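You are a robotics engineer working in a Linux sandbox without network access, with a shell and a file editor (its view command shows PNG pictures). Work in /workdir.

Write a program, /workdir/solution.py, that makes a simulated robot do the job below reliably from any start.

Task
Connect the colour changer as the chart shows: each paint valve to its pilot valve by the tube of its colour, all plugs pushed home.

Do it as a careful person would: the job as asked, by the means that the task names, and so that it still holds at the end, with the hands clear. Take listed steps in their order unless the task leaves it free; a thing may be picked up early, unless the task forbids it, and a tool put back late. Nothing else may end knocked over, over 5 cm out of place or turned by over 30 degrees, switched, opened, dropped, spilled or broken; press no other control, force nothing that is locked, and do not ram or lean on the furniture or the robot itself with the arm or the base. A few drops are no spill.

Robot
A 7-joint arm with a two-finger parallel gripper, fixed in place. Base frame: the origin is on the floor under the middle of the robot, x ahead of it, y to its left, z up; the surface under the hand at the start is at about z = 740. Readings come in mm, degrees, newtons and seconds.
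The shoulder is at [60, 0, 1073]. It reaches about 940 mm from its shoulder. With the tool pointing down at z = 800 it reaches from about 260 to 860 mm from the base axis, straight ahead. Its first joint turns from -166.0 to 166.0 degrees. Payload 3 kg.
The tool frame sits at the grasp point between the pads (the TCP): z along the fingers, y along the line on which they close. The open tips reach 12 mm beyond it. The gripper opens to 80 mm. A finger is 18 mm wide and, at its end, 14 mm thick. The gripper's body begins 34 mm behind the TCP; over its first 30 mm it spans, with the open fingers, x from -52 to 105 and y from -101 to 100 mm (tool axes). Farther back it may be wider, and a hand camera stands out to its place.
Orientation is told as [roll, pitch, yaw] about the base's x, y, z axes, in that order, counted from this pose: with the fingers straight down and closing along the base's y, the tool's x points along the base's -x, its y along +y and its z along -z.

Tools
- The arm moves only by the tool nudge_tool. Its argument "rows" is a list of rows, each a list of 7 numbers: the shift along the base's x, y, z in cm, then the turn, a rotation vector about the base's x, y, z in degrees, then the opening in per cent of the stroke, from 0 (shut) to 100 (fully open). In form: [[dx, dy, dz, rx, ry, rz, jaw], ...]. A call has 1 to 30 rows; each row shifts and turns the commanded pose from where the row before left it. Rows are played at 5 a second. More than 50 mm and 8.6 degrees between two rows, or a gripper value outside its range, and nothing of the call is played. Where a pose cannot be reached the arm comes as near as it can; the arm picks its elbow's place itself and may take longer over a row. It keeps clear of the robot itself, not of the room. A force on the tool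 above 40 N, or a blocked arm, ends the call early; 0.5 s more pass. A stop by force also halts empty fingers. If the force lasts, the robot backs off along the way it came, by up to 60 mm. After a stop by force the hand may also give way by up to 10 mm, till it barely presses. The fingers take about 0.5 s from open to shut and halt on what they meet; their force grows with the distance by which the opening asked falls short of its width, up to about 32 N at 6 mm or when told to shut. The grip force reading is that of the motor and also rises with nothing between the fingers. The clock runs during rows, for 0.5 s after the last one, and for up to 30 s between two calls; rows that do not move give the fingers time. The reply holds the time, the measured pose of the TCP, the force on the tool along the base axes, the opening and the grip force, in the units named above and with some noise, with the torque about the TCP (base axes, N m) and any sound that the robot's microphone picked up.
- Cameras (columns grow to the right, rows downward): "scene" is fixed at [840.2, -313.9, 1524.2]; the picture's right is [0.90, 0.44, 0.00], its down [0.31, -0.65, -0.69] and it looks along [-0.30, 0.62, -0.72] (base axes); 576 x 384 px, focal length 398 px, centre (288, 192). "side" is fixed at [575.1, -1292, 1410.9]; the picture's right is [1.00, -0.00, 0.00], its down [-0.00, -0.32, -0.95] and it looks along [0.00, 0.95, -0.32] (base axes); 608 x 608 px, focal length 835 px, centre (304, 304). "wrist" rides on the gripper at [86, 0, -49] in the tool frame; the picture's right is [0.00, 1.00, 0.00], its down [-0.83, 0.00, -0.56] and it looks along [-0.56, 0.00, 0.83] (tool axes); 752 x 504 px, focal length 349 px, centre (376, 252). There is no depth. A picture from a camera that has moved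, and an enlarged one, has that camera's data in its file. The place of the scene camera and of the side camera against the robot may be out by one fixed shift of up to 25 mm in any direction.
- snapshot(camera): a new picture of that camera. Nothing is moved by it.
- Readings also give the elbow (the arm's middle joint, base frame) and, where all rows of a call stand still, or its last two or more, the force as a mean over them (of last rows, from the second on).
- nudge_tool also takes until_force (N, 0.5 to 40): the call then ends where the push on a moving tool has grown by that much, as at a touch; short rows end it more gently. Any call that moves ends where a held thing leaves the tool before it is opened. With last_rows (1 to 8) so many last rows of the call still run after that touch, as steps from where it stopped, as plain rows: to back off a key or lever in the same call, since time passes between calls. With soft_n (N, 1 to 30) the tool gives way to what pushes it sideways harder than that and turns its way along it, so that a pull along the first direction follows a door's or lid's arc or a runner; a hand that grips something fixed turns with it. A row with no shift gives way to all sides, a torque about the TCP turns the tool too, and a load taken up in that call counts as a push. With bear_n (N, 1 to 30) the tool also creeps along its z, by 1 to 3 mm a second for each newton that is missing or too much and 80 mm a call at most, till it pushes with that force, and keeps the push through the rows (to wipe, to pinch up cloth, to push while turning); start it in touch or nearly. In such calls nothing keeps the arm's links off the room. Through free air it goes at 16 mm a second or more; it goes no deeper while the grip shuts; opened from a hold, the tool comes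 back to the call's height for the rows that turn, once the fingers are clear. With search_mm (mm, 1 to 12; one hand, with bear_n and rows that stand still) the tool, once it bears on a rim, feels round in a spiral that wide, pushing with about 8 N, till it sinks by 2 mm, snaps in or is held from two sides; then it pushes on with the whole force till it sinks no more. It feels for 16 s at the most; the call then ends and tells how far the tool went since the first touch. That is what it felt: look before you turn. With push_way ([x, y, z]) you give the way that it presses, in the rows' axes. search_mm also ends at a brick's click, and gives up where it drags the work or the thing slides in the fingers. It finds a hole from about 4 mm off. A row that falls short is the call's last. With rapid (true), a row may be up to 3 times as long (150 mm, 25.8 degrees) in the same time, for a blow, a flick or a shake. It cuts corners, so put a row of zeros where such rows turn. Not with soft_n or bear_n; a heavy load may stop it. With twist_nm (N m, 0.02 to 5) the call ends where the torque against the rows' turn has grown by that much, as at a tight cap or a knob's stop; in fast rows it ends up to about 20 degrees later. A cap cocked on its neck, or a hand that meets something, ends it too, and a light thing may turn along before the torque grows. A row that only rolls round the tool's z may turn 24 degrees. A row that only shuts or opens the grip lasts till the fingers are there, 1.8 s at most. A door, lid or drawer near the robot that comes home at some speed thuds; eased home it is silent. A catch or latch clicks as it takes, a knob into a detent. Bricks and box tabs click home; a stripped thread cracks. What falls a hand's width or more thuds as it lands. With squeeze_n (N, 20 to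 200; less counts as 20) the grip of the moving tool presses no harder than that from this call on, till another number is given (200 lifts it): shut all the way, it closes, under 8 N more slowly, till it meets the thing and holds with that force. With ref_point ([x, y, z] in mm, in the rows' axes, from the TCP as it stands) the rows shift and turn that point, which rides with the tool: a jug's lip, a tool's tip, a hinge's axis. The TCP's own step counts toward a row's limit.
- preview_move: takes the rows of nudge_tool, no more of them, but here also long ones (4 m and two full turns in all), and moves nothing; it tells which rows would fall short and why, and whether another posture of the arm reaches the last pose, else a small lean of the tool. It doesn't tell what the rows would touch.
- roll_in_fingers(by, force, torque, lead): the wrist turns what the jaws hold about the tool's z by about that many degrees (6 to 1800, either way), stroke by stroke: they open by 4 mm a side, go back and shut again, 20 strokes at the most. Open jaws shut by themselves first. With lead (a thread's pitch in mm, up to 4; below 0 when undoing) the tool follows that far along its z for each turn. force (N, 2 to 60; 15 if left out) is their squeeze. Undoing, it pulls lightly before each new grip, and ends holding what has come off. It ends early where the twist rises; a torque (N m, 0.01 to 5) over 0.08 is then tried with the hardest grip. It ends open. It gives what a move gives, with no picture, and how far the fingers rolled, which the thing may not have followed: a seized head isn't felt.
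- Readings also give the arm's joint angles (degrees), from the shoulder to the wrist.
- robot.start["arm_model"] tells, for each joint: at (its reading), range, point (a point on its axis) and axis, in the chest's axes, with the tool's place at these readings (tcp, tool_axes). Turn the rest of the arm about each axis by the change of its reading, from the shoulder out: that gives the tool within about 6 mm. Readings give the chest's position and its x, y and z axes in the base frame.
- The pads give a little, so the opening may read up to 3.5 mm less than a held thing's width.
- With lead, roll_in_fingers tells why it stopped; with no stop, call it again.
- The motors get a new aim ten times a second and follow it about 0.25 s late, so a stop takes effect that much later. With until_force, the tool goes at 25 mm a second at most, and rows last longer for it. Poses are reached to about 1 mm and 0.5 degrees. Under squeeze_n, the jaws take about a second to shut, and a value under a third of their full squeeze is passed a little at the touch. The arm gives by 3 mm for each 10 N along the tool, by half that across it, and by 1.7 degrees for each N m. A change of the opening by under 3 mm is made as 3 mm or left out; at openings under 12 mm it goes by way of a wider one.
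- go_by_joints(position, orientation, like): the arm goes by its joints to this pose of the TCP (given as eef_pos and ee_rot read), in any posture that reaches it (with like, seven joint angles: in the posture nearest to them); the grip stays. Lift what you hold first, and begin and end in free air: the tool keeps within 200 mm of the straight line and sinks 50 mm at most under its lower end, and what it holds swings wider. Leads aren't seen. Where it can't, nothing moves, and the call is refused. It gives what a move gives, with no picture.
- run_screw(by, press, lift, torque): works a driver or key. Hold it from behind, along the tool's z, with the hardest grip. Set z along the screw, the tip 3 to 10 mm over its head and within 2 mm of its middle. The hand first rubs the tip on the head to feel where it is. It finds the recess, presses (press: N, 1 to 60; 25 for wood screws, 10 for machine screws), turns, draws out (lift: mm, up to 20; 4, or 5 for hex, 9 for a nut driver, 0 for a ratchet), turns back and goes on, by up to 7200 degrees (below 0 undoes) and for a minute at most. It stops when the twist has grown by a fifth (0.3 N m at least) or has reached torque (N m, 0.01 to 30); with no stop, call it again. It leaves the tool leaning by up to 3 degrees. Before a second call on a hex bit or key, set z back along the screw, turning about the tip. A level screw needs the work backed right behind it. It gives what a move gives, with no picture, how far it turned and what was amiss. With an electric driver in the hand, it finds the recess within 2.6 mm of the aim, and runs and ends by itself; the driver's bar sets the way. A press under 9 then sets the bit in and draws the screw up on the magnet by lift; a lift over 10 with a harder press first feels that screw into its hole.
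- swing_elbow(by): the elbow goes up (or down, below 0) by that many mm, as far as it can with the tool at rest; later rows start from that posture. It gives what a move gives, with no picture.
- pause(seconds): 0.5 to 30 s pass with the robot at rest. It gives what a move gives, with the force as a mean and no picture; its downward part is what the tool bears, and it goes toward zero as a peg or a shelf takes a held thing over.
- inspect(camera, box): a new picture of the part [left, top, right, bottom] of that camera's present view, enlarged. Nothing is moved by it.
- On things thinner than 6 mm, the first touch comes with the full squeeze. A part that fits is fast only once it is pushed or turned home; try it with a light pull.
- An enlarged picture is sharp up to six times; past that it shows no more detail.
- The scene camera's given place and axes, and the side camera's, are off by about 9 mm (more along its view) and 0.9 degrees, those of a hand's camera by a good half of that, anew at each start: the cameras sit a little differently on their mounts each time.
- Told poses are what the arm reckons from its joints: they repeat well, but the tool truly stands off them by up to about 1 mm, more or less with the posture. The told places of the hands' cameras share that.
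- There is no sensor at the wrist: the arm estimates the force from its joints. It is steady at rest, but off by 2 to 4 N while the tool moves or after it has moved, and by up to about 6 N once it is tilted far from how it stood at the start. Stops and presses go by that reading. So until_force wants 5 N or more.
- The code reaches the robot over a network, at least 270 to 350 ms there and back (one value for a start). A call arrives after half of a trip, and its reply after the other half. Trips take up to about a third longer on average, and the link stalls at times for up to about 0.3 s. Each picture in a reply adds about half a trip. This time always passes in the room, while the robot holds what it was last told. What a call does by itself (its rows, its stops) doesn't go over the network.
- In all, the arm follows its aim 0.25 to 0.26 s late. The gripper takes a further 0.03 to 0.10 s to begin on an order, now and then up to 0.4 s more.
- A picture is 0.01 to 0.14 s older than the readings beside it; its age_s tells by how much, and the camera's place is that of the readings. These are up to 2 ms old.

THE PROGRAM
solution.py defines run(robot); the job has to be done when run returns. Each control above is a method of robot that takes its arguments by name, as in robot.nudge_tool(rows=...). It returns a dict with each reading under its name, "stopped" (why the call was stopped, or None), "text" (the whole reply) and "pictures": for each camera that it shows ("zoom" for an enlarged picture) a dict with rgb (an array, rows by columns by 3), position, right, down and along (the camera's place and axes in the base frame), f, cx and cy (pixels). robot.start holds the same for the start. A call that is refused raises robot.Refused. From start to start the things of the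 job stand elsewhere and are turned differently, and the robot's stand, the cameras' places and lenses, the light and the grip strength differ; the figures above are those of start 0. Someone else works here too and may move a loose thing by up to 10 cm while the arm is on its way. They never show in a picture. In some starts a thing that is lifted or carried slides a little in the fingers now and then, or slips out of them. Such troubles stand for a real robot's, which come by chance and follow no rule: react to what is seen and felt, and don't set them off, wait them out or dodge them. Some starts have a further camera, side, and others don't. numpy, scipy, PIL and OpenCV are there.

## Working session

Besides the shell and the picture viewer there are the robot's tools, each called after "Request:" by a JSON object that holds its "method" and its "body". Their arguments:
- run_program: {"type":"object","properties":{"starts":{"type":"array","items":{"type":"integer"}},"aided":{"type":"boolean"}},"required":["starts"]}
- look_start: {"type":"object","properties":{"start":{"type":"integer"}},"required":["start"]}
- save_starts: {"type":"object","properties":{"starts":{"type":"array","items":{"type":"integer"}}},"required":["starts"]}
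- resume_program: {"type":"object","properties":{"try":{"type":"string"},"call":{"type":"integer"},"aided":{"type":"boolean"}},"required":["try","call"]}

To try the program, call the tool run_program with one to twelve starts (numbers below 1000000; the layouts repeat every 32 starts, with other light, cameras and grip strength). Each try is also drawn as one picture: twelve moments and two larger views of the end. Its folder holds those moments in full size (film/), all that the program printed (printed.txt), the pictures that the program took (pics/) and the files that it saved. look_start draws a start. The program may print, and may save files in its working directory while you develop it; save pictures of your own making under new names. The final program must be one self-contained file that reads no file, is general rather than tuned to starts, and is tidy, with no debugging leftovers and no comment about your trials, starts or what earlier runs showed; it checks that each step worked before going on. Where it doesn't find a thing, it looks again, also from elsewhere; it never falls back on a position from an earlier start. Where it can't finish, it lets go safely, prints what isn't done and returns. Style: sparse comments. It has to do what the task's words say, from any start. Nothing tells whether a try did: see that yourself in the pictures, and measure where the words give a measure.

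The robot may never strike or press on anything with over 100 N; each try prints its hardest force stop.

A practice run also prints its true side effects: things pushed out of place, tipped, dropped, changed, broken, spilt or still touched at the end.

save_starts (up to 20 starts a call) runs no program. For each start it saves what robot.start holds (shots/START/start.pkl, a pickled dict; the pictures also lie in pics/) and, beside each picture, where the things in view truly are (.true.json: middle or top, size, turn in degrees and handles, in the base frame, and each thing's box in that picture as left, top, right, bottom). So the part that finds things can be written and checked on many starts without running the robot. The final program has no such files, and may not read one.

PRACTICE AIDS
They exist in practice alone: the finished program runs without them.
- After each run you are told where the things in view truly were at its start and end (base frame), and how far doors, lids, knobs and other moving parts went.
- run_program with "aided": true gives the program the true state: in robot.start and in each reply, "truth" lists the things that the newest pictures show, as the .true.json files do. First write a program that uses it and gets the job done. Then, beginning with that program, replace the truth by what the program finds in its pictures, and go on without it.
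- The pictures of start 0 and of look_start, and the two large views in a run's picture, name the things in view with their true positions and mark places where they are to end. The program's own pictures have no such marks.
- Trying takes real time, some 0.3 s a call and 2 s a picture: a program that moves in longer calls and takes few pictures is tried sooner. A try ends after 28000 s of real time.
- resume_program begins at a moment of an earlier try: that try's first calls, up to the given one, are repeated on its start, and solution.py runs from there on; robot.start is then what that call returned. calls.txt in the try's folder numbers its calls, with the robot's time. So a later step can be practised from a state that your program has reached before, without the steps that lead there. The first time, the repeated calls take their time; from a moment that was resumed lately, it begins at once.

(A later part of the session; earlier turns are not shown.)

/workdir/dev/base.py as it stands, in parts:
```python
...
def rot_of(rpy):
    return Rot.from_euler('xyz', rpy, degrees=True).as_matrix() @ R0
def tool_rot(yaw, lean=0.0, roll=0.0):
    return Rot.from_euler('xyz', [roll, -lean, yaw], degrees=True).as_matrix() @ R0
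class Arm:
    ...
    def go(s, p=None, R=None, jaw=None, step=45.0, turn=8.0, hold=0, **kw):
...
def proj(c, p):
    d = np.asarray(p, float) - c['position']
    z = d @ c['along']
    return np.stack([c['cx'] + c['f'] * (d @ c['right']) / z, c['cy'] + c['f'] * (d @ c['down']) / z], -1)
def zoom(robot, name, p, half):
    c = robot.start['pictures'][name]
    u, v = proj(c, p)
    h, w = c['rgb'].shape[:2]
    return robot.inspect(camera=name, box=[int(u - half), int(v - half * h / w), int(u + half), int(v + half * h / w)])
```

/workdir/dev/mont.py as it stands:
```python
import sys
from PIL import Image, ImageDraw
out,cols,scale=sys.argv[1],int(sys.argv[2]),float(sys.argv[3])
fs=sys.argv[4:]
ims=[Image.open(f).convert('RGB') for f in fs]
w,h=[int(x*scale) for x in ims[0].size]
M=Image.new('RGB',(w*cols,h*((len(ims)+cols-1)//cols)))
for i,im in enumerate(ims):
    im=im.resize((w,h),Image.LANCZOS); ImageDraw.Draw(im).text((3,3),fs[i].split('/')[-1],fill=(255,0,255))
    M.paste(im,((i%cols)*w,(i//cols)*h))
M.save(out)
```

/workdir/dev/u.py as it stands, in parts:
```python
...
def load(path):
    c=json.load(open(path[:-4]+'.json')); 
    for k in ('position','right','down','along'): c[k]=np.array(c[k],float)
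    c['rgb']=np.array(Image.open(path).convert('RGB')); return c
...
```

View /workdir/pics/a.png

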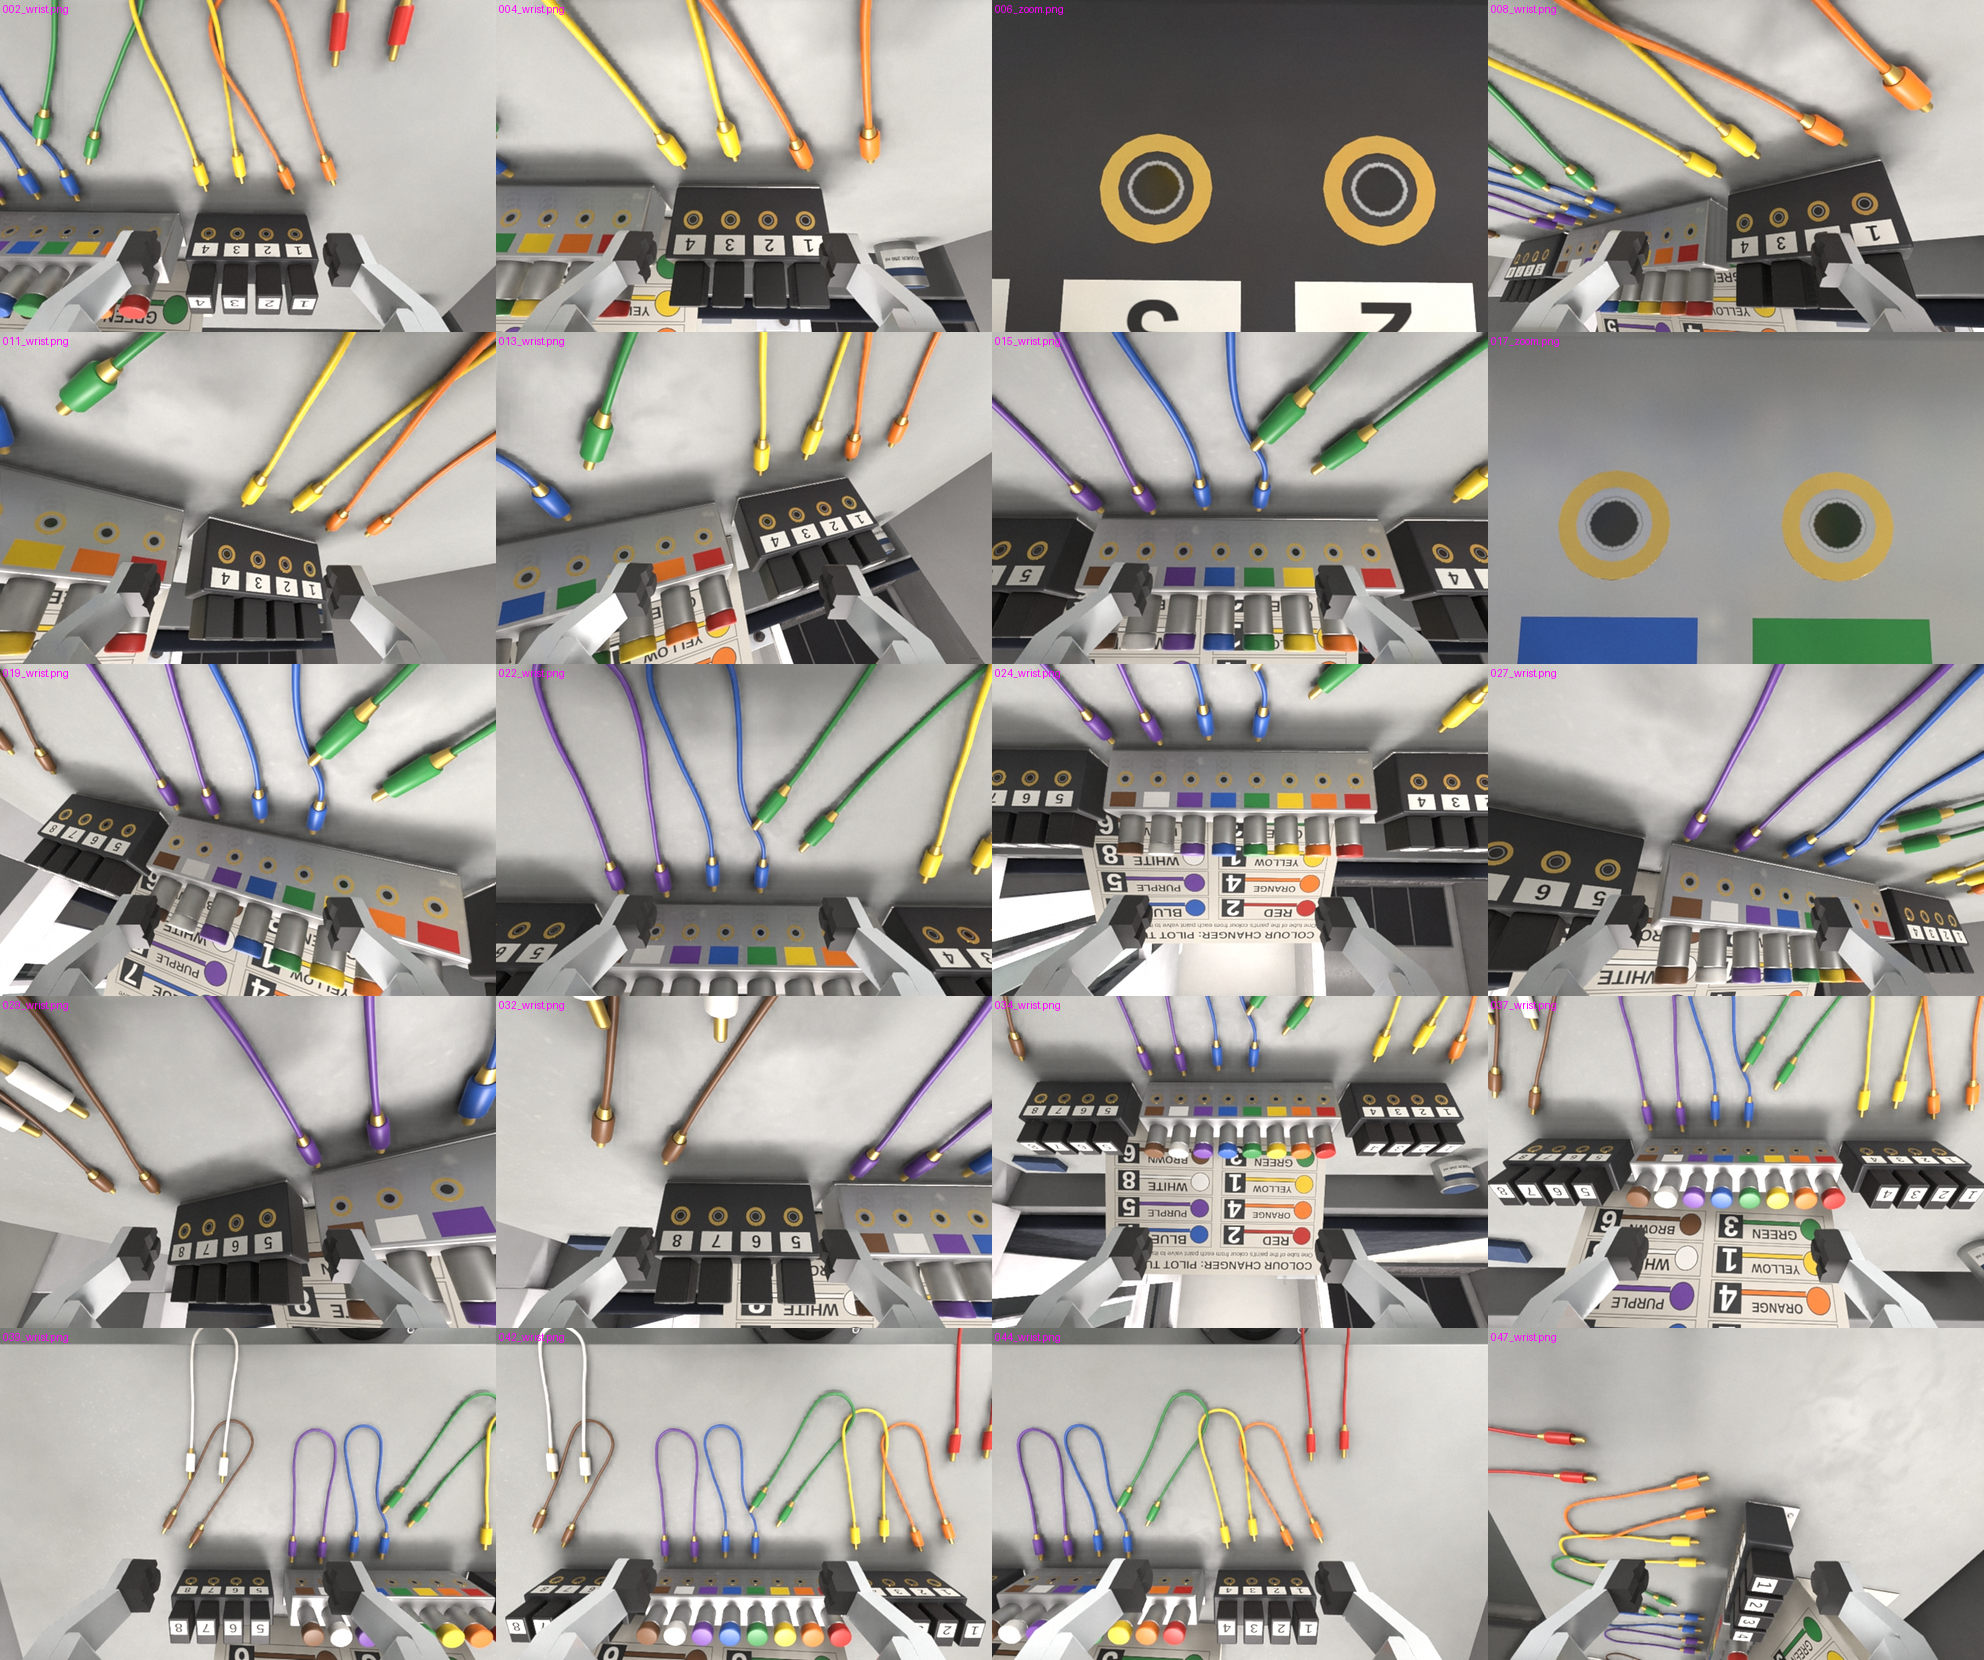

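```bash
cd /workdir/dev; cat > cal.py <<'EOF'
from base import *
from scipy.optimize import least_squares
np.set_printoptions(precision=2, suppress=True, linewidth=160)
log=pickle.load(open('../runs/005_start0/log.pkl','rb'))
SY=np.array([286,252,218,184,119,85,51,17,-17,-51,-85,-119,-184,-218,-252,-286.])
def cam(c,m):
    A=np.stack([c['right'],c['down'],c['along']],1)
    U,_,Vt=np.linalg.svd(A);A=U@Vt
    A2=A@Rot.from_rotvec(m[3:6],degrees=True).as_matrix()
    d=dict(c);d['position']=c['position']+A@m[:3];d['right'],d['down'],d['along']=A2.T
    if len(m)>6:d['f']=c['f']*(1+m[6]/100)
    return d
def world(fx,P):
    return np.asarray(P,float)@Rot.from_euler('z',fx[3],degrees=True).as_matrix().T+fx[:3]
def patch(c,P):
    uv=proj(c,P).astype(np.float32)
    return cv2.remap(c['rgb'].astype(np.float32),uv[...,0],uv[...,1],cv2.INTER_LINEAR),uv
def ring(c,fx,y,reach):
    k=4;h=11+reach
    g=np.arange(-h*k,h*k+1)/k
    Y,Z=np.meshgrid(g,g)
    P=world(fx,np.stack([0*Y,y+Y,32+Z],-1))
    if ((P-c['position'])@c['along']).min()<20: return
    im,uv=patch(c,P)
    if uv.min()<0 or uv[...,0].max()>751 or uv[...,1].max()>503: return
    b=(im[...,0]-im[...,2])
    t=np.arange(-11*k,11*k+1)/k;r=np.hypot(*np.meshgrid(t,t))
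    T=cv2.GaussianBlur(((r>5.75)&(r<8.5)).astype(np.float32),(0,0),2)
    s=cv2.matchTemplate(b,T,cv2.TM_CCOEFF_NORMED)
    i,j=np.unravel_index(s.argmax(),s.shape)
    if s[i,j]<0.8 or min(i,j)==0 or max(i,j)==len(s)-1: return
    sub=lambda a,b,c:0.5*(a-c)/(a-2*b+c)
    dy=(j+sub(*s[i,j-1:j+2]))/k-reach;dz=(i+sub(*s[i-1:i+2,j]))/k-reach
    return proj(c,world(fx,[0,y+dy,32+dz])),s[i,j]
fx=np.array([704,348,740,45.]);m=np.zeros(6)
for it in range(3):
    obs=[]
    for n,(r,c) in enumerate(log):
        cc=cam(c,m)
        for k,y in enumerate(SY):
            o=ring(cc,fx,y,10 if it==0 else 4)
            if o: obs.append((n,k,o[0],o[1]))
    def res(x):
        sy=SY*(1+x[10]/100)+np.sign(SY)*(abs(SY)>150)*x[11]
        cs=[cam(c,np.r_[x[4:10],x[13]]) for r,c in log]
        return np.concatenate([proj(cs[n],world(x[:4],[x[12]*(abs(SY[k])>150),sy[k],32]))-uv for n,k,uv,s in obs])
    sol=least_squares(res,np.r_[fx,m,0,0,0,0],loss='soft_l1')
    fx,m=sol.x[:4],sol.x[4:10]
    print(len(obs),sol.x,np.sqrt(np.mean(sol.fun**2)))
e=sol.fun.reshape(-1,2)
for n in range(len(log)):
    idx=[i for i,o in enumerate(obs) if o[0]==n]
    r,c=log[n]
    R=rot_of(r['ee_rot'])
    if idx: print(n,len(idx),e[idx].mean(0),e[idx].std(0),np.mean([obs[i][3] for i in idx]).round(2),R.T@(c['position']-r['eef_pos']),R.T@c['along']*100)
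pickle.dump((fx,m),open('cal0.pkl','wb'))
EOF
time python3 cal.py
```

```text
133 [700.43 346.14 746.97  44.96   3.45   0.88 -11.38   0.25  -0.23  -0.5    0.15  -0.02   0.02  -0.31] 0.3205517162018636
150 [700.45 346.05 747.22  44.94   3.32   1.28 -11.39   0.31  -0.22  -0.52   0.15  -0.04   0.05  -0.39] 0.3413759652384224
150 [700.44 346.05 747.22  44.94   3.33   1.28 -11.4    0.31  -0.22  -0.52   0.15  -0.04   0.05  -0.39] 0.34132960130545215
0 7 [-0.08  0.26] [0.06 0.05] 0.93 [ 86.08  -0.06 -48.65] [-56.21  -0.12  82.7 ]
1 7 [-0.41  0.39] [0.06 0.07] 0.98 [ 86.57  -0.61 -48.7 ] [-56.14   0.01  82.75]
2 9 [0.02 0.54] [0.09 0.12] 0.93 [ 86.47  -0.52 -48.57] [-56.21  -0.01  82.71]
3 7 [ 0.26 -0.17] [0.13 0.12] 0.97 [ 86.57   0.03 -48.42] [-56.18   0.02  82.72]
4 9 [ 0.36 -0.36] [0.14 0.14] 0.96 [ 86.69  -0.44 -48.71] [-56.23   0.02  82.68]
5 10 [ 0.18 -0.37] [0.09 0.09] 0.98 [ 86.42  -0.37 -48.49] [-56.16  -0.17  82.75]
6 12 [-0.62  0.13] [0.1  0.04] 0.96 [ 86.38   0.31 -48.91] [-56.18  -0.02  82.73]
7 6 [-0.5   0.17] [0.11 0.04] 0.97 [ 86.32  -0.19 -48.45] [-56.3   -0.13  82.65]
8 12 [ 0.62 -0.64] [0.13 0.21] 0.98 [ 86.07   0.78 -48.69] [-56.12  -0.13  82.78]
9 11 [-0.12 -0.31] [0.14 0.07] 0.93 [ 86.39   0.22 -48.67] [-56.18  -0.12  82.73]
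10 7 [-0.33  0.27] [0.09 0.03] 0.97 [ 86.44  -0.88 -48.33] [-56.2    0.06  82.72]
11 7 [0.16 0.12] [0.06 0.08] 0.98 [ 86.59   0.46 -48.15] [-56.16  -0.14  82.74]
12 16 [0.21 0.04] [0.12 0.06] 0.91 [ 86.3   -0.65 -48.93] [-56.2    0.08  82.71]
13 7 [-0.07  0.24] [0.06 0.05] 0.83 [ 86.2   -0.22 -48.2 ] [-56.31  -0.03  82.64]
14 7 [-0.11 -0.01] [0.2  0.07] 0.83 [ 86.4   -0.61 -48.25] [-56.2   -0.05  82.71]
15 9 [ 0.04 -0.04] [0.23 0.08] 0.83 [ 86.23  -0.83 -48.2 ] [-56.2    0.11  82.7 ]
16 7 [0.04 0.37] [0.09 0.09] 0.83 [ 86.2   -0.76 -48.32] [-56.19   0.19  82.73]
real	0m4.205s
user	0m4.088s
sys	0m0.169s
```

```bash
cd /workdir/dev; cat > t1.py <<'EOF'
exec(open('cal.py').read().split("fx=np.array([704")[0])
from PIL import Image
ms=[]
for s in range(32):
    d=pickle.load(open(f'../shots/{s}/start.pkl','rb'));c=d['pictures']['wrist'];R=rot_of(d['ee_rot'])
    ms.append(np.r_[R.T@(c['position']-d['eef_pos']),R.T@c['along']*100,R.T@c['right']*100,c['f']])
print(np.mean(ms,0),np.std(ms,0))
fx,m=pickle.load(open('cal0.pkl','rb'))
def grid(im,k,a0,b0,sa,sb):
    im=np.ascontiguousarray(im.clip(0,255).astype(np.uint8))
    for i in range(0,im.shape[1],10*k):
        cv2.line(im,(i,0),(i,8),(255,0,255)); cv2.putText(im,str(a0+sa*i//k),(i,20),0,0.35,(255,0,255))
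    for i in range(0,im.shape[0],10*k):
        cv2.line(im,(0,i),(8,i),(255,0,255)); cv2.putText(im,str(b0+sb*i//k),(10,i+4),0,0.35,(255,0,255))
    im[::10*k,::5]=(0,255,255); im[::5,::10*k]=(0,255,255)
    return im
k=4
Y,Z=np.meshgrid(320-np.arange(0,240*k)/k,870-np.arange(0,140*k)/k)
ims=[]
for n in [1,12]:
    ims.append(grid(patch(cam(log[n][1],m),world(fx,np.stack([0*Y,Y,Z-fx[2]],-1)))[0],k,320,870,-1,-1))
row1=np.hstack(ims)
ims=[]
Y,X=np.meshgrid(320-np.arange(0,240*k)/k,20-np.arange(0,140*k)/k)
for n in [0,16]:
    ims.append(grid(patch(cam(log[n][1],m),world(fx,np.stack([X,Y,0*Y+746.5-fx[2]],-1)))[0],k,320,20,-1,-1))
Image.fromarray(np.vstack([row1,np.hstack(ims)])).save('../pics/a.png')
Rz=Rot.from_euler('z',fx[3],degrees=True).as_matrix()
for p in [[424,525,746],[466,501,746],[493,450,746],[533,428,746]]: print((p-fx[:3])@Rz)
EOF
python3 t1.py
```

```text
[ 86.03   0.   -48.48 -56.22   0.01  82.7    0.03 100.     0.01 348.8 ] [0.23 0.37 0.13 0.08 0.09 0.06 0.12 0.   0.09 0.  ]
[-69.27 321.94  -1.22]
[-56.49 275.29  -1.22]
[-73.41 220.12  -1.22]
[-60.63 176.29  -1.22]
```

View /workdir/pics/a.png

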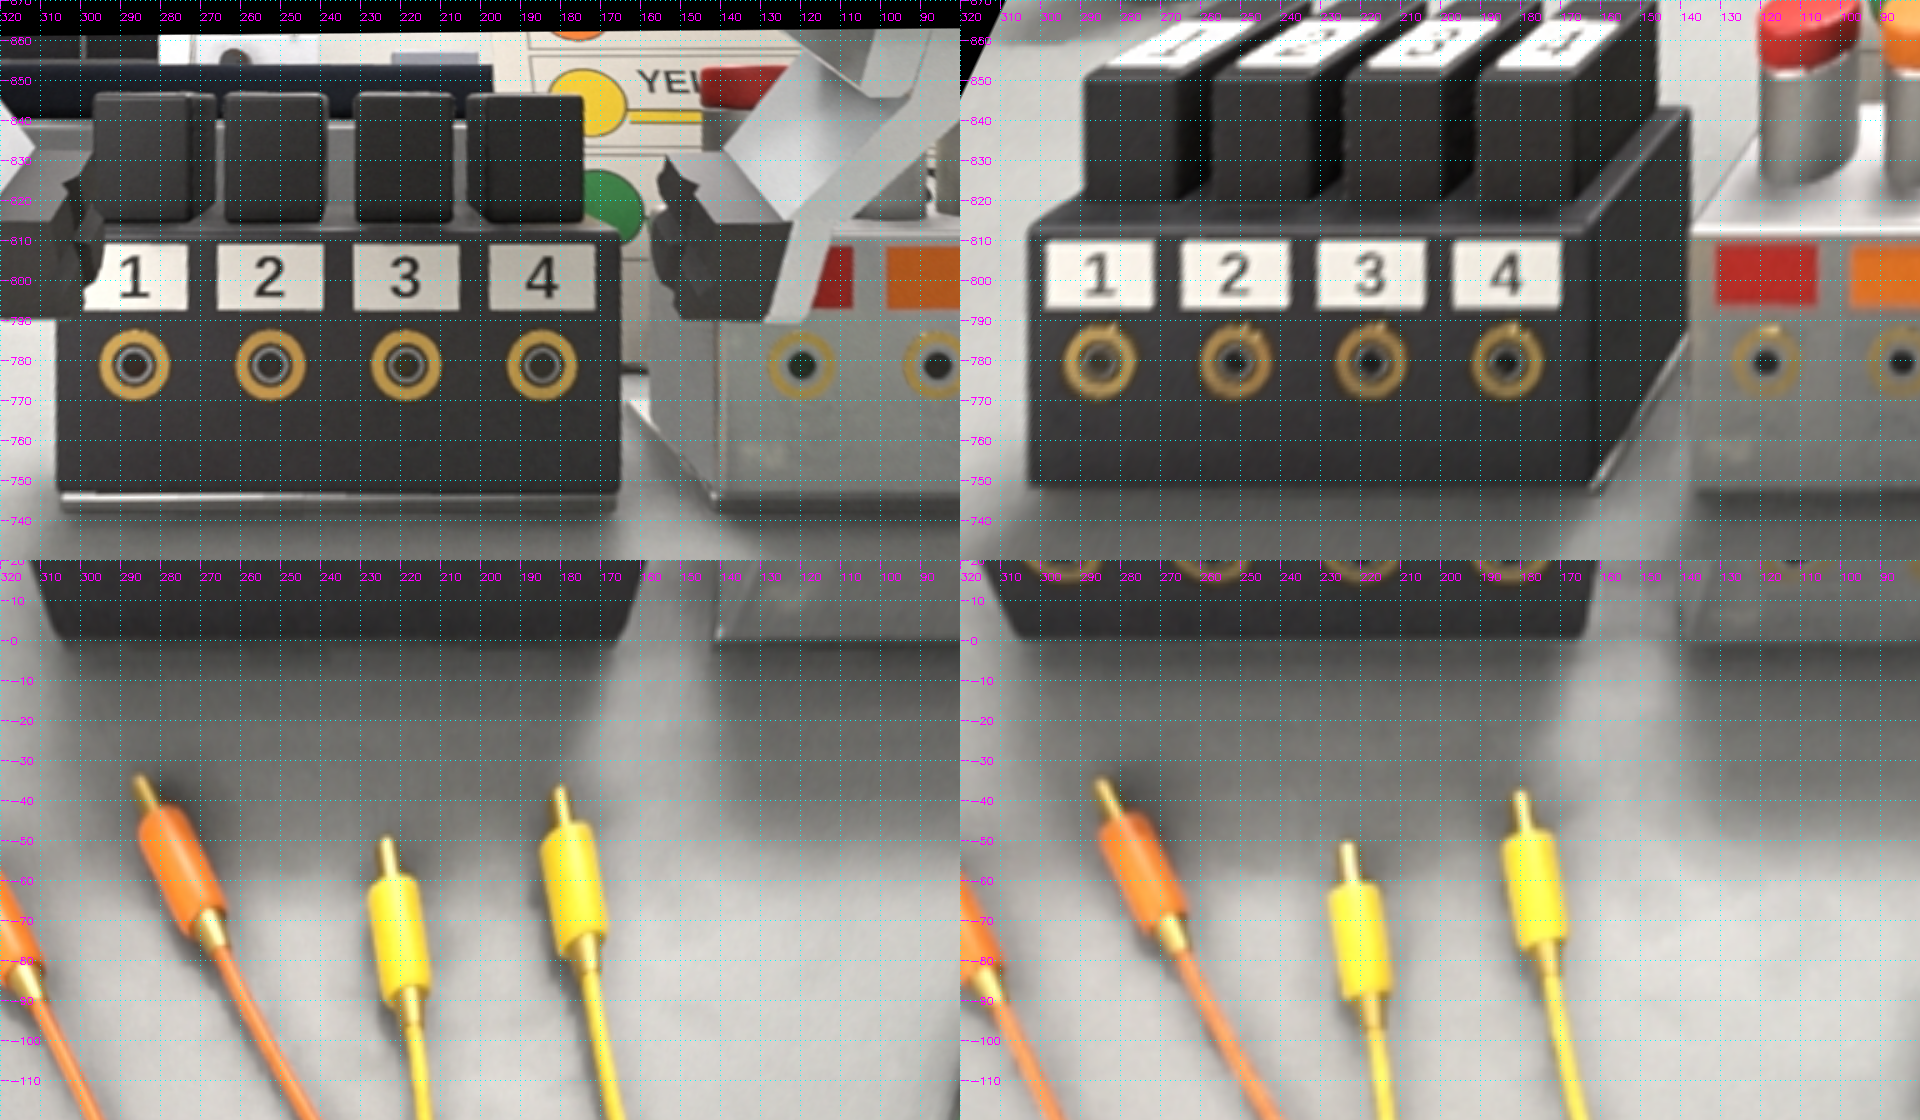

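```bash
cd /workdir; cat dev/base.py > solution.py; cat >> solution.py <<'EOF'
np.set_printoptions(precision=1, suppress=True)
def run(robot):
    a = Arm(robot)
    O = np.array([700.4, 346.05, 740]); yaw = 44.94
    F = Rot.from_euler('z', yaw, degrees=True).as_matrix()
    W = lambda *p: O + F @ np.array(p, float)
    def rep(s):
        r = a.last
        print(s, r['clock'], (a.p - O) @ F, np.array(r['ee_rot']), 'F', a.f @ F, 'w', a.width, r['grip_force'], r['stopped'], [l for l in r['text'].split('\n') if l.split(':')[0] not in ('clock','eef_pos','ee_rot','wrist_force','wrist_torque','grip_width','grip_force','joint angles','elbow','chest position','chest axes',"joints allow a turn about the tool's z of")])
    R = tool_rot(yaw, 25)
    a.go(W(-100, 480, 100), R, jaw=30); a.go(W(-100, 480, 22), hold=2); rep('above')
    a.go(W(-100, 480, 10), step=0.7, until_force=6); rep('touch')
    a.go(W(-100, 480, 100))
    p = np.array([493, 450, 746.5]); d = np.array([np.cos(np.radians(54)), np.sin(np.radians(54)), 0])
    g = p - 5 * d + [0, 0, 9.2]
    a.go(g + [0, 0, 80], tool_rot(54, 25), jaw=35)
    a.go(g + [0, 0, 30], hold=1); robot.snapshot(camera='wrist')
    a.go(g, step=10, hold=2); rep('down'); robot.inspect(camera='wrist', box=[276,290,476,424])
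    a.go(jaw=0, hold=3); rep('shut'); robot.inspect(camera='wrist', box=[276,290,476,424])
    a.go(g + [0, 0, 32], step=10); rep('lift')
    a.go(W(-50, 286, 47.5), R, step=20, hold=2); rep('pre'); robot.inspect(camera='wrist', box=[276,290,476,424]); robot.snapshot(camera='wrist')
    zoom(robot, 'side', a.p, 50)
    a.go(W(-33, 286, 47.5), hold=2); rep('pre')
    for x in range(-31, -10, 2):
        a.go(W(x, 286, 47.5), hold=2); rep(x)
        if (a.f @ F)[0] < -30: break
    zoom(robot, 'side', a.p, 50); robot.inspect(camera='wrist', box=[276,290,476,424])
    a.go(W(-18, 286, 47.5), hold=2); rep('relax')
    a.go(jaw=24, hold=3); rep('open')
    a.go(W(-22, 286, 80), step=10); rep('up'); robot.snapshot(camera='wrist')
    a.go(W(-120, 200, 200), tool_rot(yaw, -15), hold=1);  robot.snapshot(camera='wrist')
    zoom(robot, 'side', W(-60, 200, 20), 80)
EOF
```

```text
(no output)
```

Request:
{"method": "run_program", "body": {"starts": [0]}}

```text
start 0: the program ran to its end; ended at 53 s after 37 calls; force stops 0; side effects: none; picture: runs/006_start0/film.png
truly, at the start (base frame, mm): red tube middle [255.0, 347.0, 742.0]; red plug middle [307.0, 448.0, 746.0], turned -39.0 degrees; red plug middle [344.0, 417.0, 746.0], turned -39.0 degrees; orange tube middle [409.0, 408.0, 744.0]; orange plug middle [424.0, 525.0, 746.0], turned -18.0 degrees; orange plug middle [466.0, 501.0, 746.0], turned -19.0 degrees; yellow tube middle [449.0, 349.0, 745.0]; yellow plug middle [493.0, 450.0, 746.0], turned -36.0 degrees; yellow plug middle [533.0, 428.0, 746.0], turned -35.0 degrees; green tube middle [487.0, 274.0, 744.0]; green plug middle [588.0, 323.0, 746.0], turned -74.0 degrees; green plug middle [601.0, 277.0, 747.0], turned -78.0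 degrees; blue tube middle [608.0, 223.0, 743.0]; blue plug middle [657.0, 329.0, 746.0], turned -47.0 degrees; blue plug middle [690.0, 293.0, 746.0], turned -47.0 degrees; purple tube middle [668.0, 171.0, 743.0]
truly, at the end (base frame, mm): red tube middle [255.0, 347.0, 742.0]; red plug middle [307.0, 448.0, 746.0], turned -39.0 degrees; red plug middle [344.0, 417.0, 746.0], turned -39.0 degrees; orange tube middle [404.0, 441.0, 747.0]; orange plug middle [423.0, 537.0, 747.0], turned -33.0 degrees; orange plug middle [468.0, 545.0, 747.0], turned -35.0 degrees; yellow tube middle [458.0, 413.0, 753.0]; yellow plug middle [489.0, 541.0, 779.0], turned -44.0 degrees; yellow plug middle [559.0, 455.0, 746.0], turned -37.0 degrees; green tube middle [486.0, 314.0, 746.0]; green plug middle [590.0, 322.0, 747.0], turned -97.0 degrees; green plug middle [600.0, 279.0, 747.0], turned -90.0 degrees; blue tube middle [608.0, 223.0, 743.0]; blue plug middle [657.0, 328.0, 747.0], turned -47.0 degrees; blue plug middle [690.0, 293.0, 746.0], turned -47.0 degrees; purple tube middle [668.0, 171.0, 743.0]
 was asked; the commanded pose now lies on the row's line, as far along as the tool got ["stopped in row 14: the force on the tool changed by as much as was asked; the commanded pose now lies on the row's line, as far along as the tool got"]
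down 15.3 [-78.1 219.   16. ] [ -0.1 -25.1  54.2] F [-1.5  0.4  1.5] w 27.8 0.0 None ['mean force: [-1.14, -0.77, 1.47]']
shut 17.8 [-78.1 219.   16. ] [ -0.1 -25.1  54.2] F [-1.3  0.4  1.6] w 11.5 31.5 None ['mean force: [-1.22, -0.73, 1.51]']
lift 20.2 [-78.  219.   47.1] [ -0.1 -25.1  54.2] F [-2.5  1.3  1.3] w 11.5 32.2 None []
pre 22.3 [-50.1 286.4  47.2] [  0.1 -25.   44.9] F [-1.8 -0.6  1.6] w 11.5 32.5 None ['mean force: [-1.11, -1.67, 1.66]']
pre 25.6 [-33.1 286.5  47.3] [  0.2 -25.   44.8] F [-1.7  0.4  0.3] w 11.5 32.0 None ['mean force: [-1.3, -0.77, 0.38]']
-31 27.2 [-31.  286.   47.5] [  0.1 -25.   44.8] F [-1.4  0.6  0.6] w 11.5 32.6 None ['mean force: [-1.3, -0.58, 0.7]']
-29 28.7 [-28.8 286.1  47.5] [  0.2 -25.   44.8] F [-1.5  0.4  0.8] w 11.5 32.5 None ['mean force: [-1.32, -0.78, 0.76]']
-27 30.2 [-27.8 286.5  47.8] [  0.1 -24.9  44.9] F [-5.9  0.4  2.1] w 11.5 31.2 None ['mean force: [-4.45, -4.02, 2.2]']
-25 31.7 [-25.2 286.7  48.6] [  0.2 -25.1  44.9] F [-5.   2.   2.4] w 11.5 32.2 None ['mean force: [-4.93, -2.26, 2.34]']
-23 33.2 [-24.5 286.7  48.6] [  0.2 -25.   44.9] F [-6.7  2.   3.2] w 11.5 31.9 None ['mean force: [-6.14, -3.29, 3.22]']
-21 34.8 [-22.  286.9  48.8] [  0.2 -25.1  44.9] F [-5.9  2.8  3.1] w 11.5 32.2 None ['mean force: [-6.03, -2.15, 3.03]']
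-19 36.3 [-21.3 286.9  48.8] [  0.1 -25.   44.9] F [-8.9  2.5  3.8] w 11.5 31.8 None ['mean force: [-8.19, -4.56, 3.83]']
-17 37.8 [-20.1 286.7  48.4] [  0.1 -24.9  44.9] F [-11.8   1.6   4.2] w 11.5 31.8 None ['mean force: [-9.83, -7.53, 4.4]']
-15 39.3 [-19.4 286.7  48.1] [  0.1 -24.7  44.9] F [-15.6   1.5   5.3] w 11.5 32.0 None ['mean force: [-12.37, -10.1, 5.36]']
-13 40.8 [-19.2 286.8  47.9] [  0.1 -24.7  44.9] F [-19.7   2.2   6.8] w 11.5 31.9 None ['mean force: [-15.47, -12.42, 6.72]']
-11 42.3 [-16.7 286.9  47.5] [  0.  -25.1  45.2] F [-20.1   2.2   3.9] w 11.5 32.0 None ['mean force: [-16.13, -12.72, 4.67]']
relax 45.0 [-16.1 287.   47.5] [  0.  -25.3  45. ] F [5.  3.  0.3] w 11.5 32.5 None ['mean force: [1.46, 5.7, -0.41]']
open 47.3 [-16.2 286.9  47.5] [  0.1 -25.3  45. ] F [-0.9  2.3  0.5] w 19.6 0.0 None ['mean force: [-2.25, 1.03, 0.65]']
up 49.0 [-22.3 286.   79.8] [ -0.3 -24.8  45.2] F [-1.3  1.8  0.1] w 19.6 0.0 None []
```

```bash
cd /workdir/runs/006_start0; head -3 printed.txt | cut -c1-200; python3 /workdir/dev/mont.py /workdir/pics/a.png 3 0.85 $(ls pics/*wrist.png pics/*zoom.png | tail -n +2)
```

```text
above 3.9 [-99.4 480.   21.8] [  0.1 -25.1  44.8] F [-1.6  0.3  1.6] w 23.7 0.1 None ['mean force: [-1.24, -0.49, 1.2]']
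touch 7.7 [-99.7 479.3  14.8] [  0.1 -25.1  44.8] F [-1.6  0.7  2.9] w 23.7 0.2 stopped in row 14: the force on the tool changed by as much as was asked; the commanded pose now lies on the row's line,
down 15.3 [-78.1 219.   16. ] [ -0.1 -25.1  54.2] F [-1.5  0.4  1.5] w 27.8 0.0 None ['mean force: [-1.14, -0.77, 1.47]']
```

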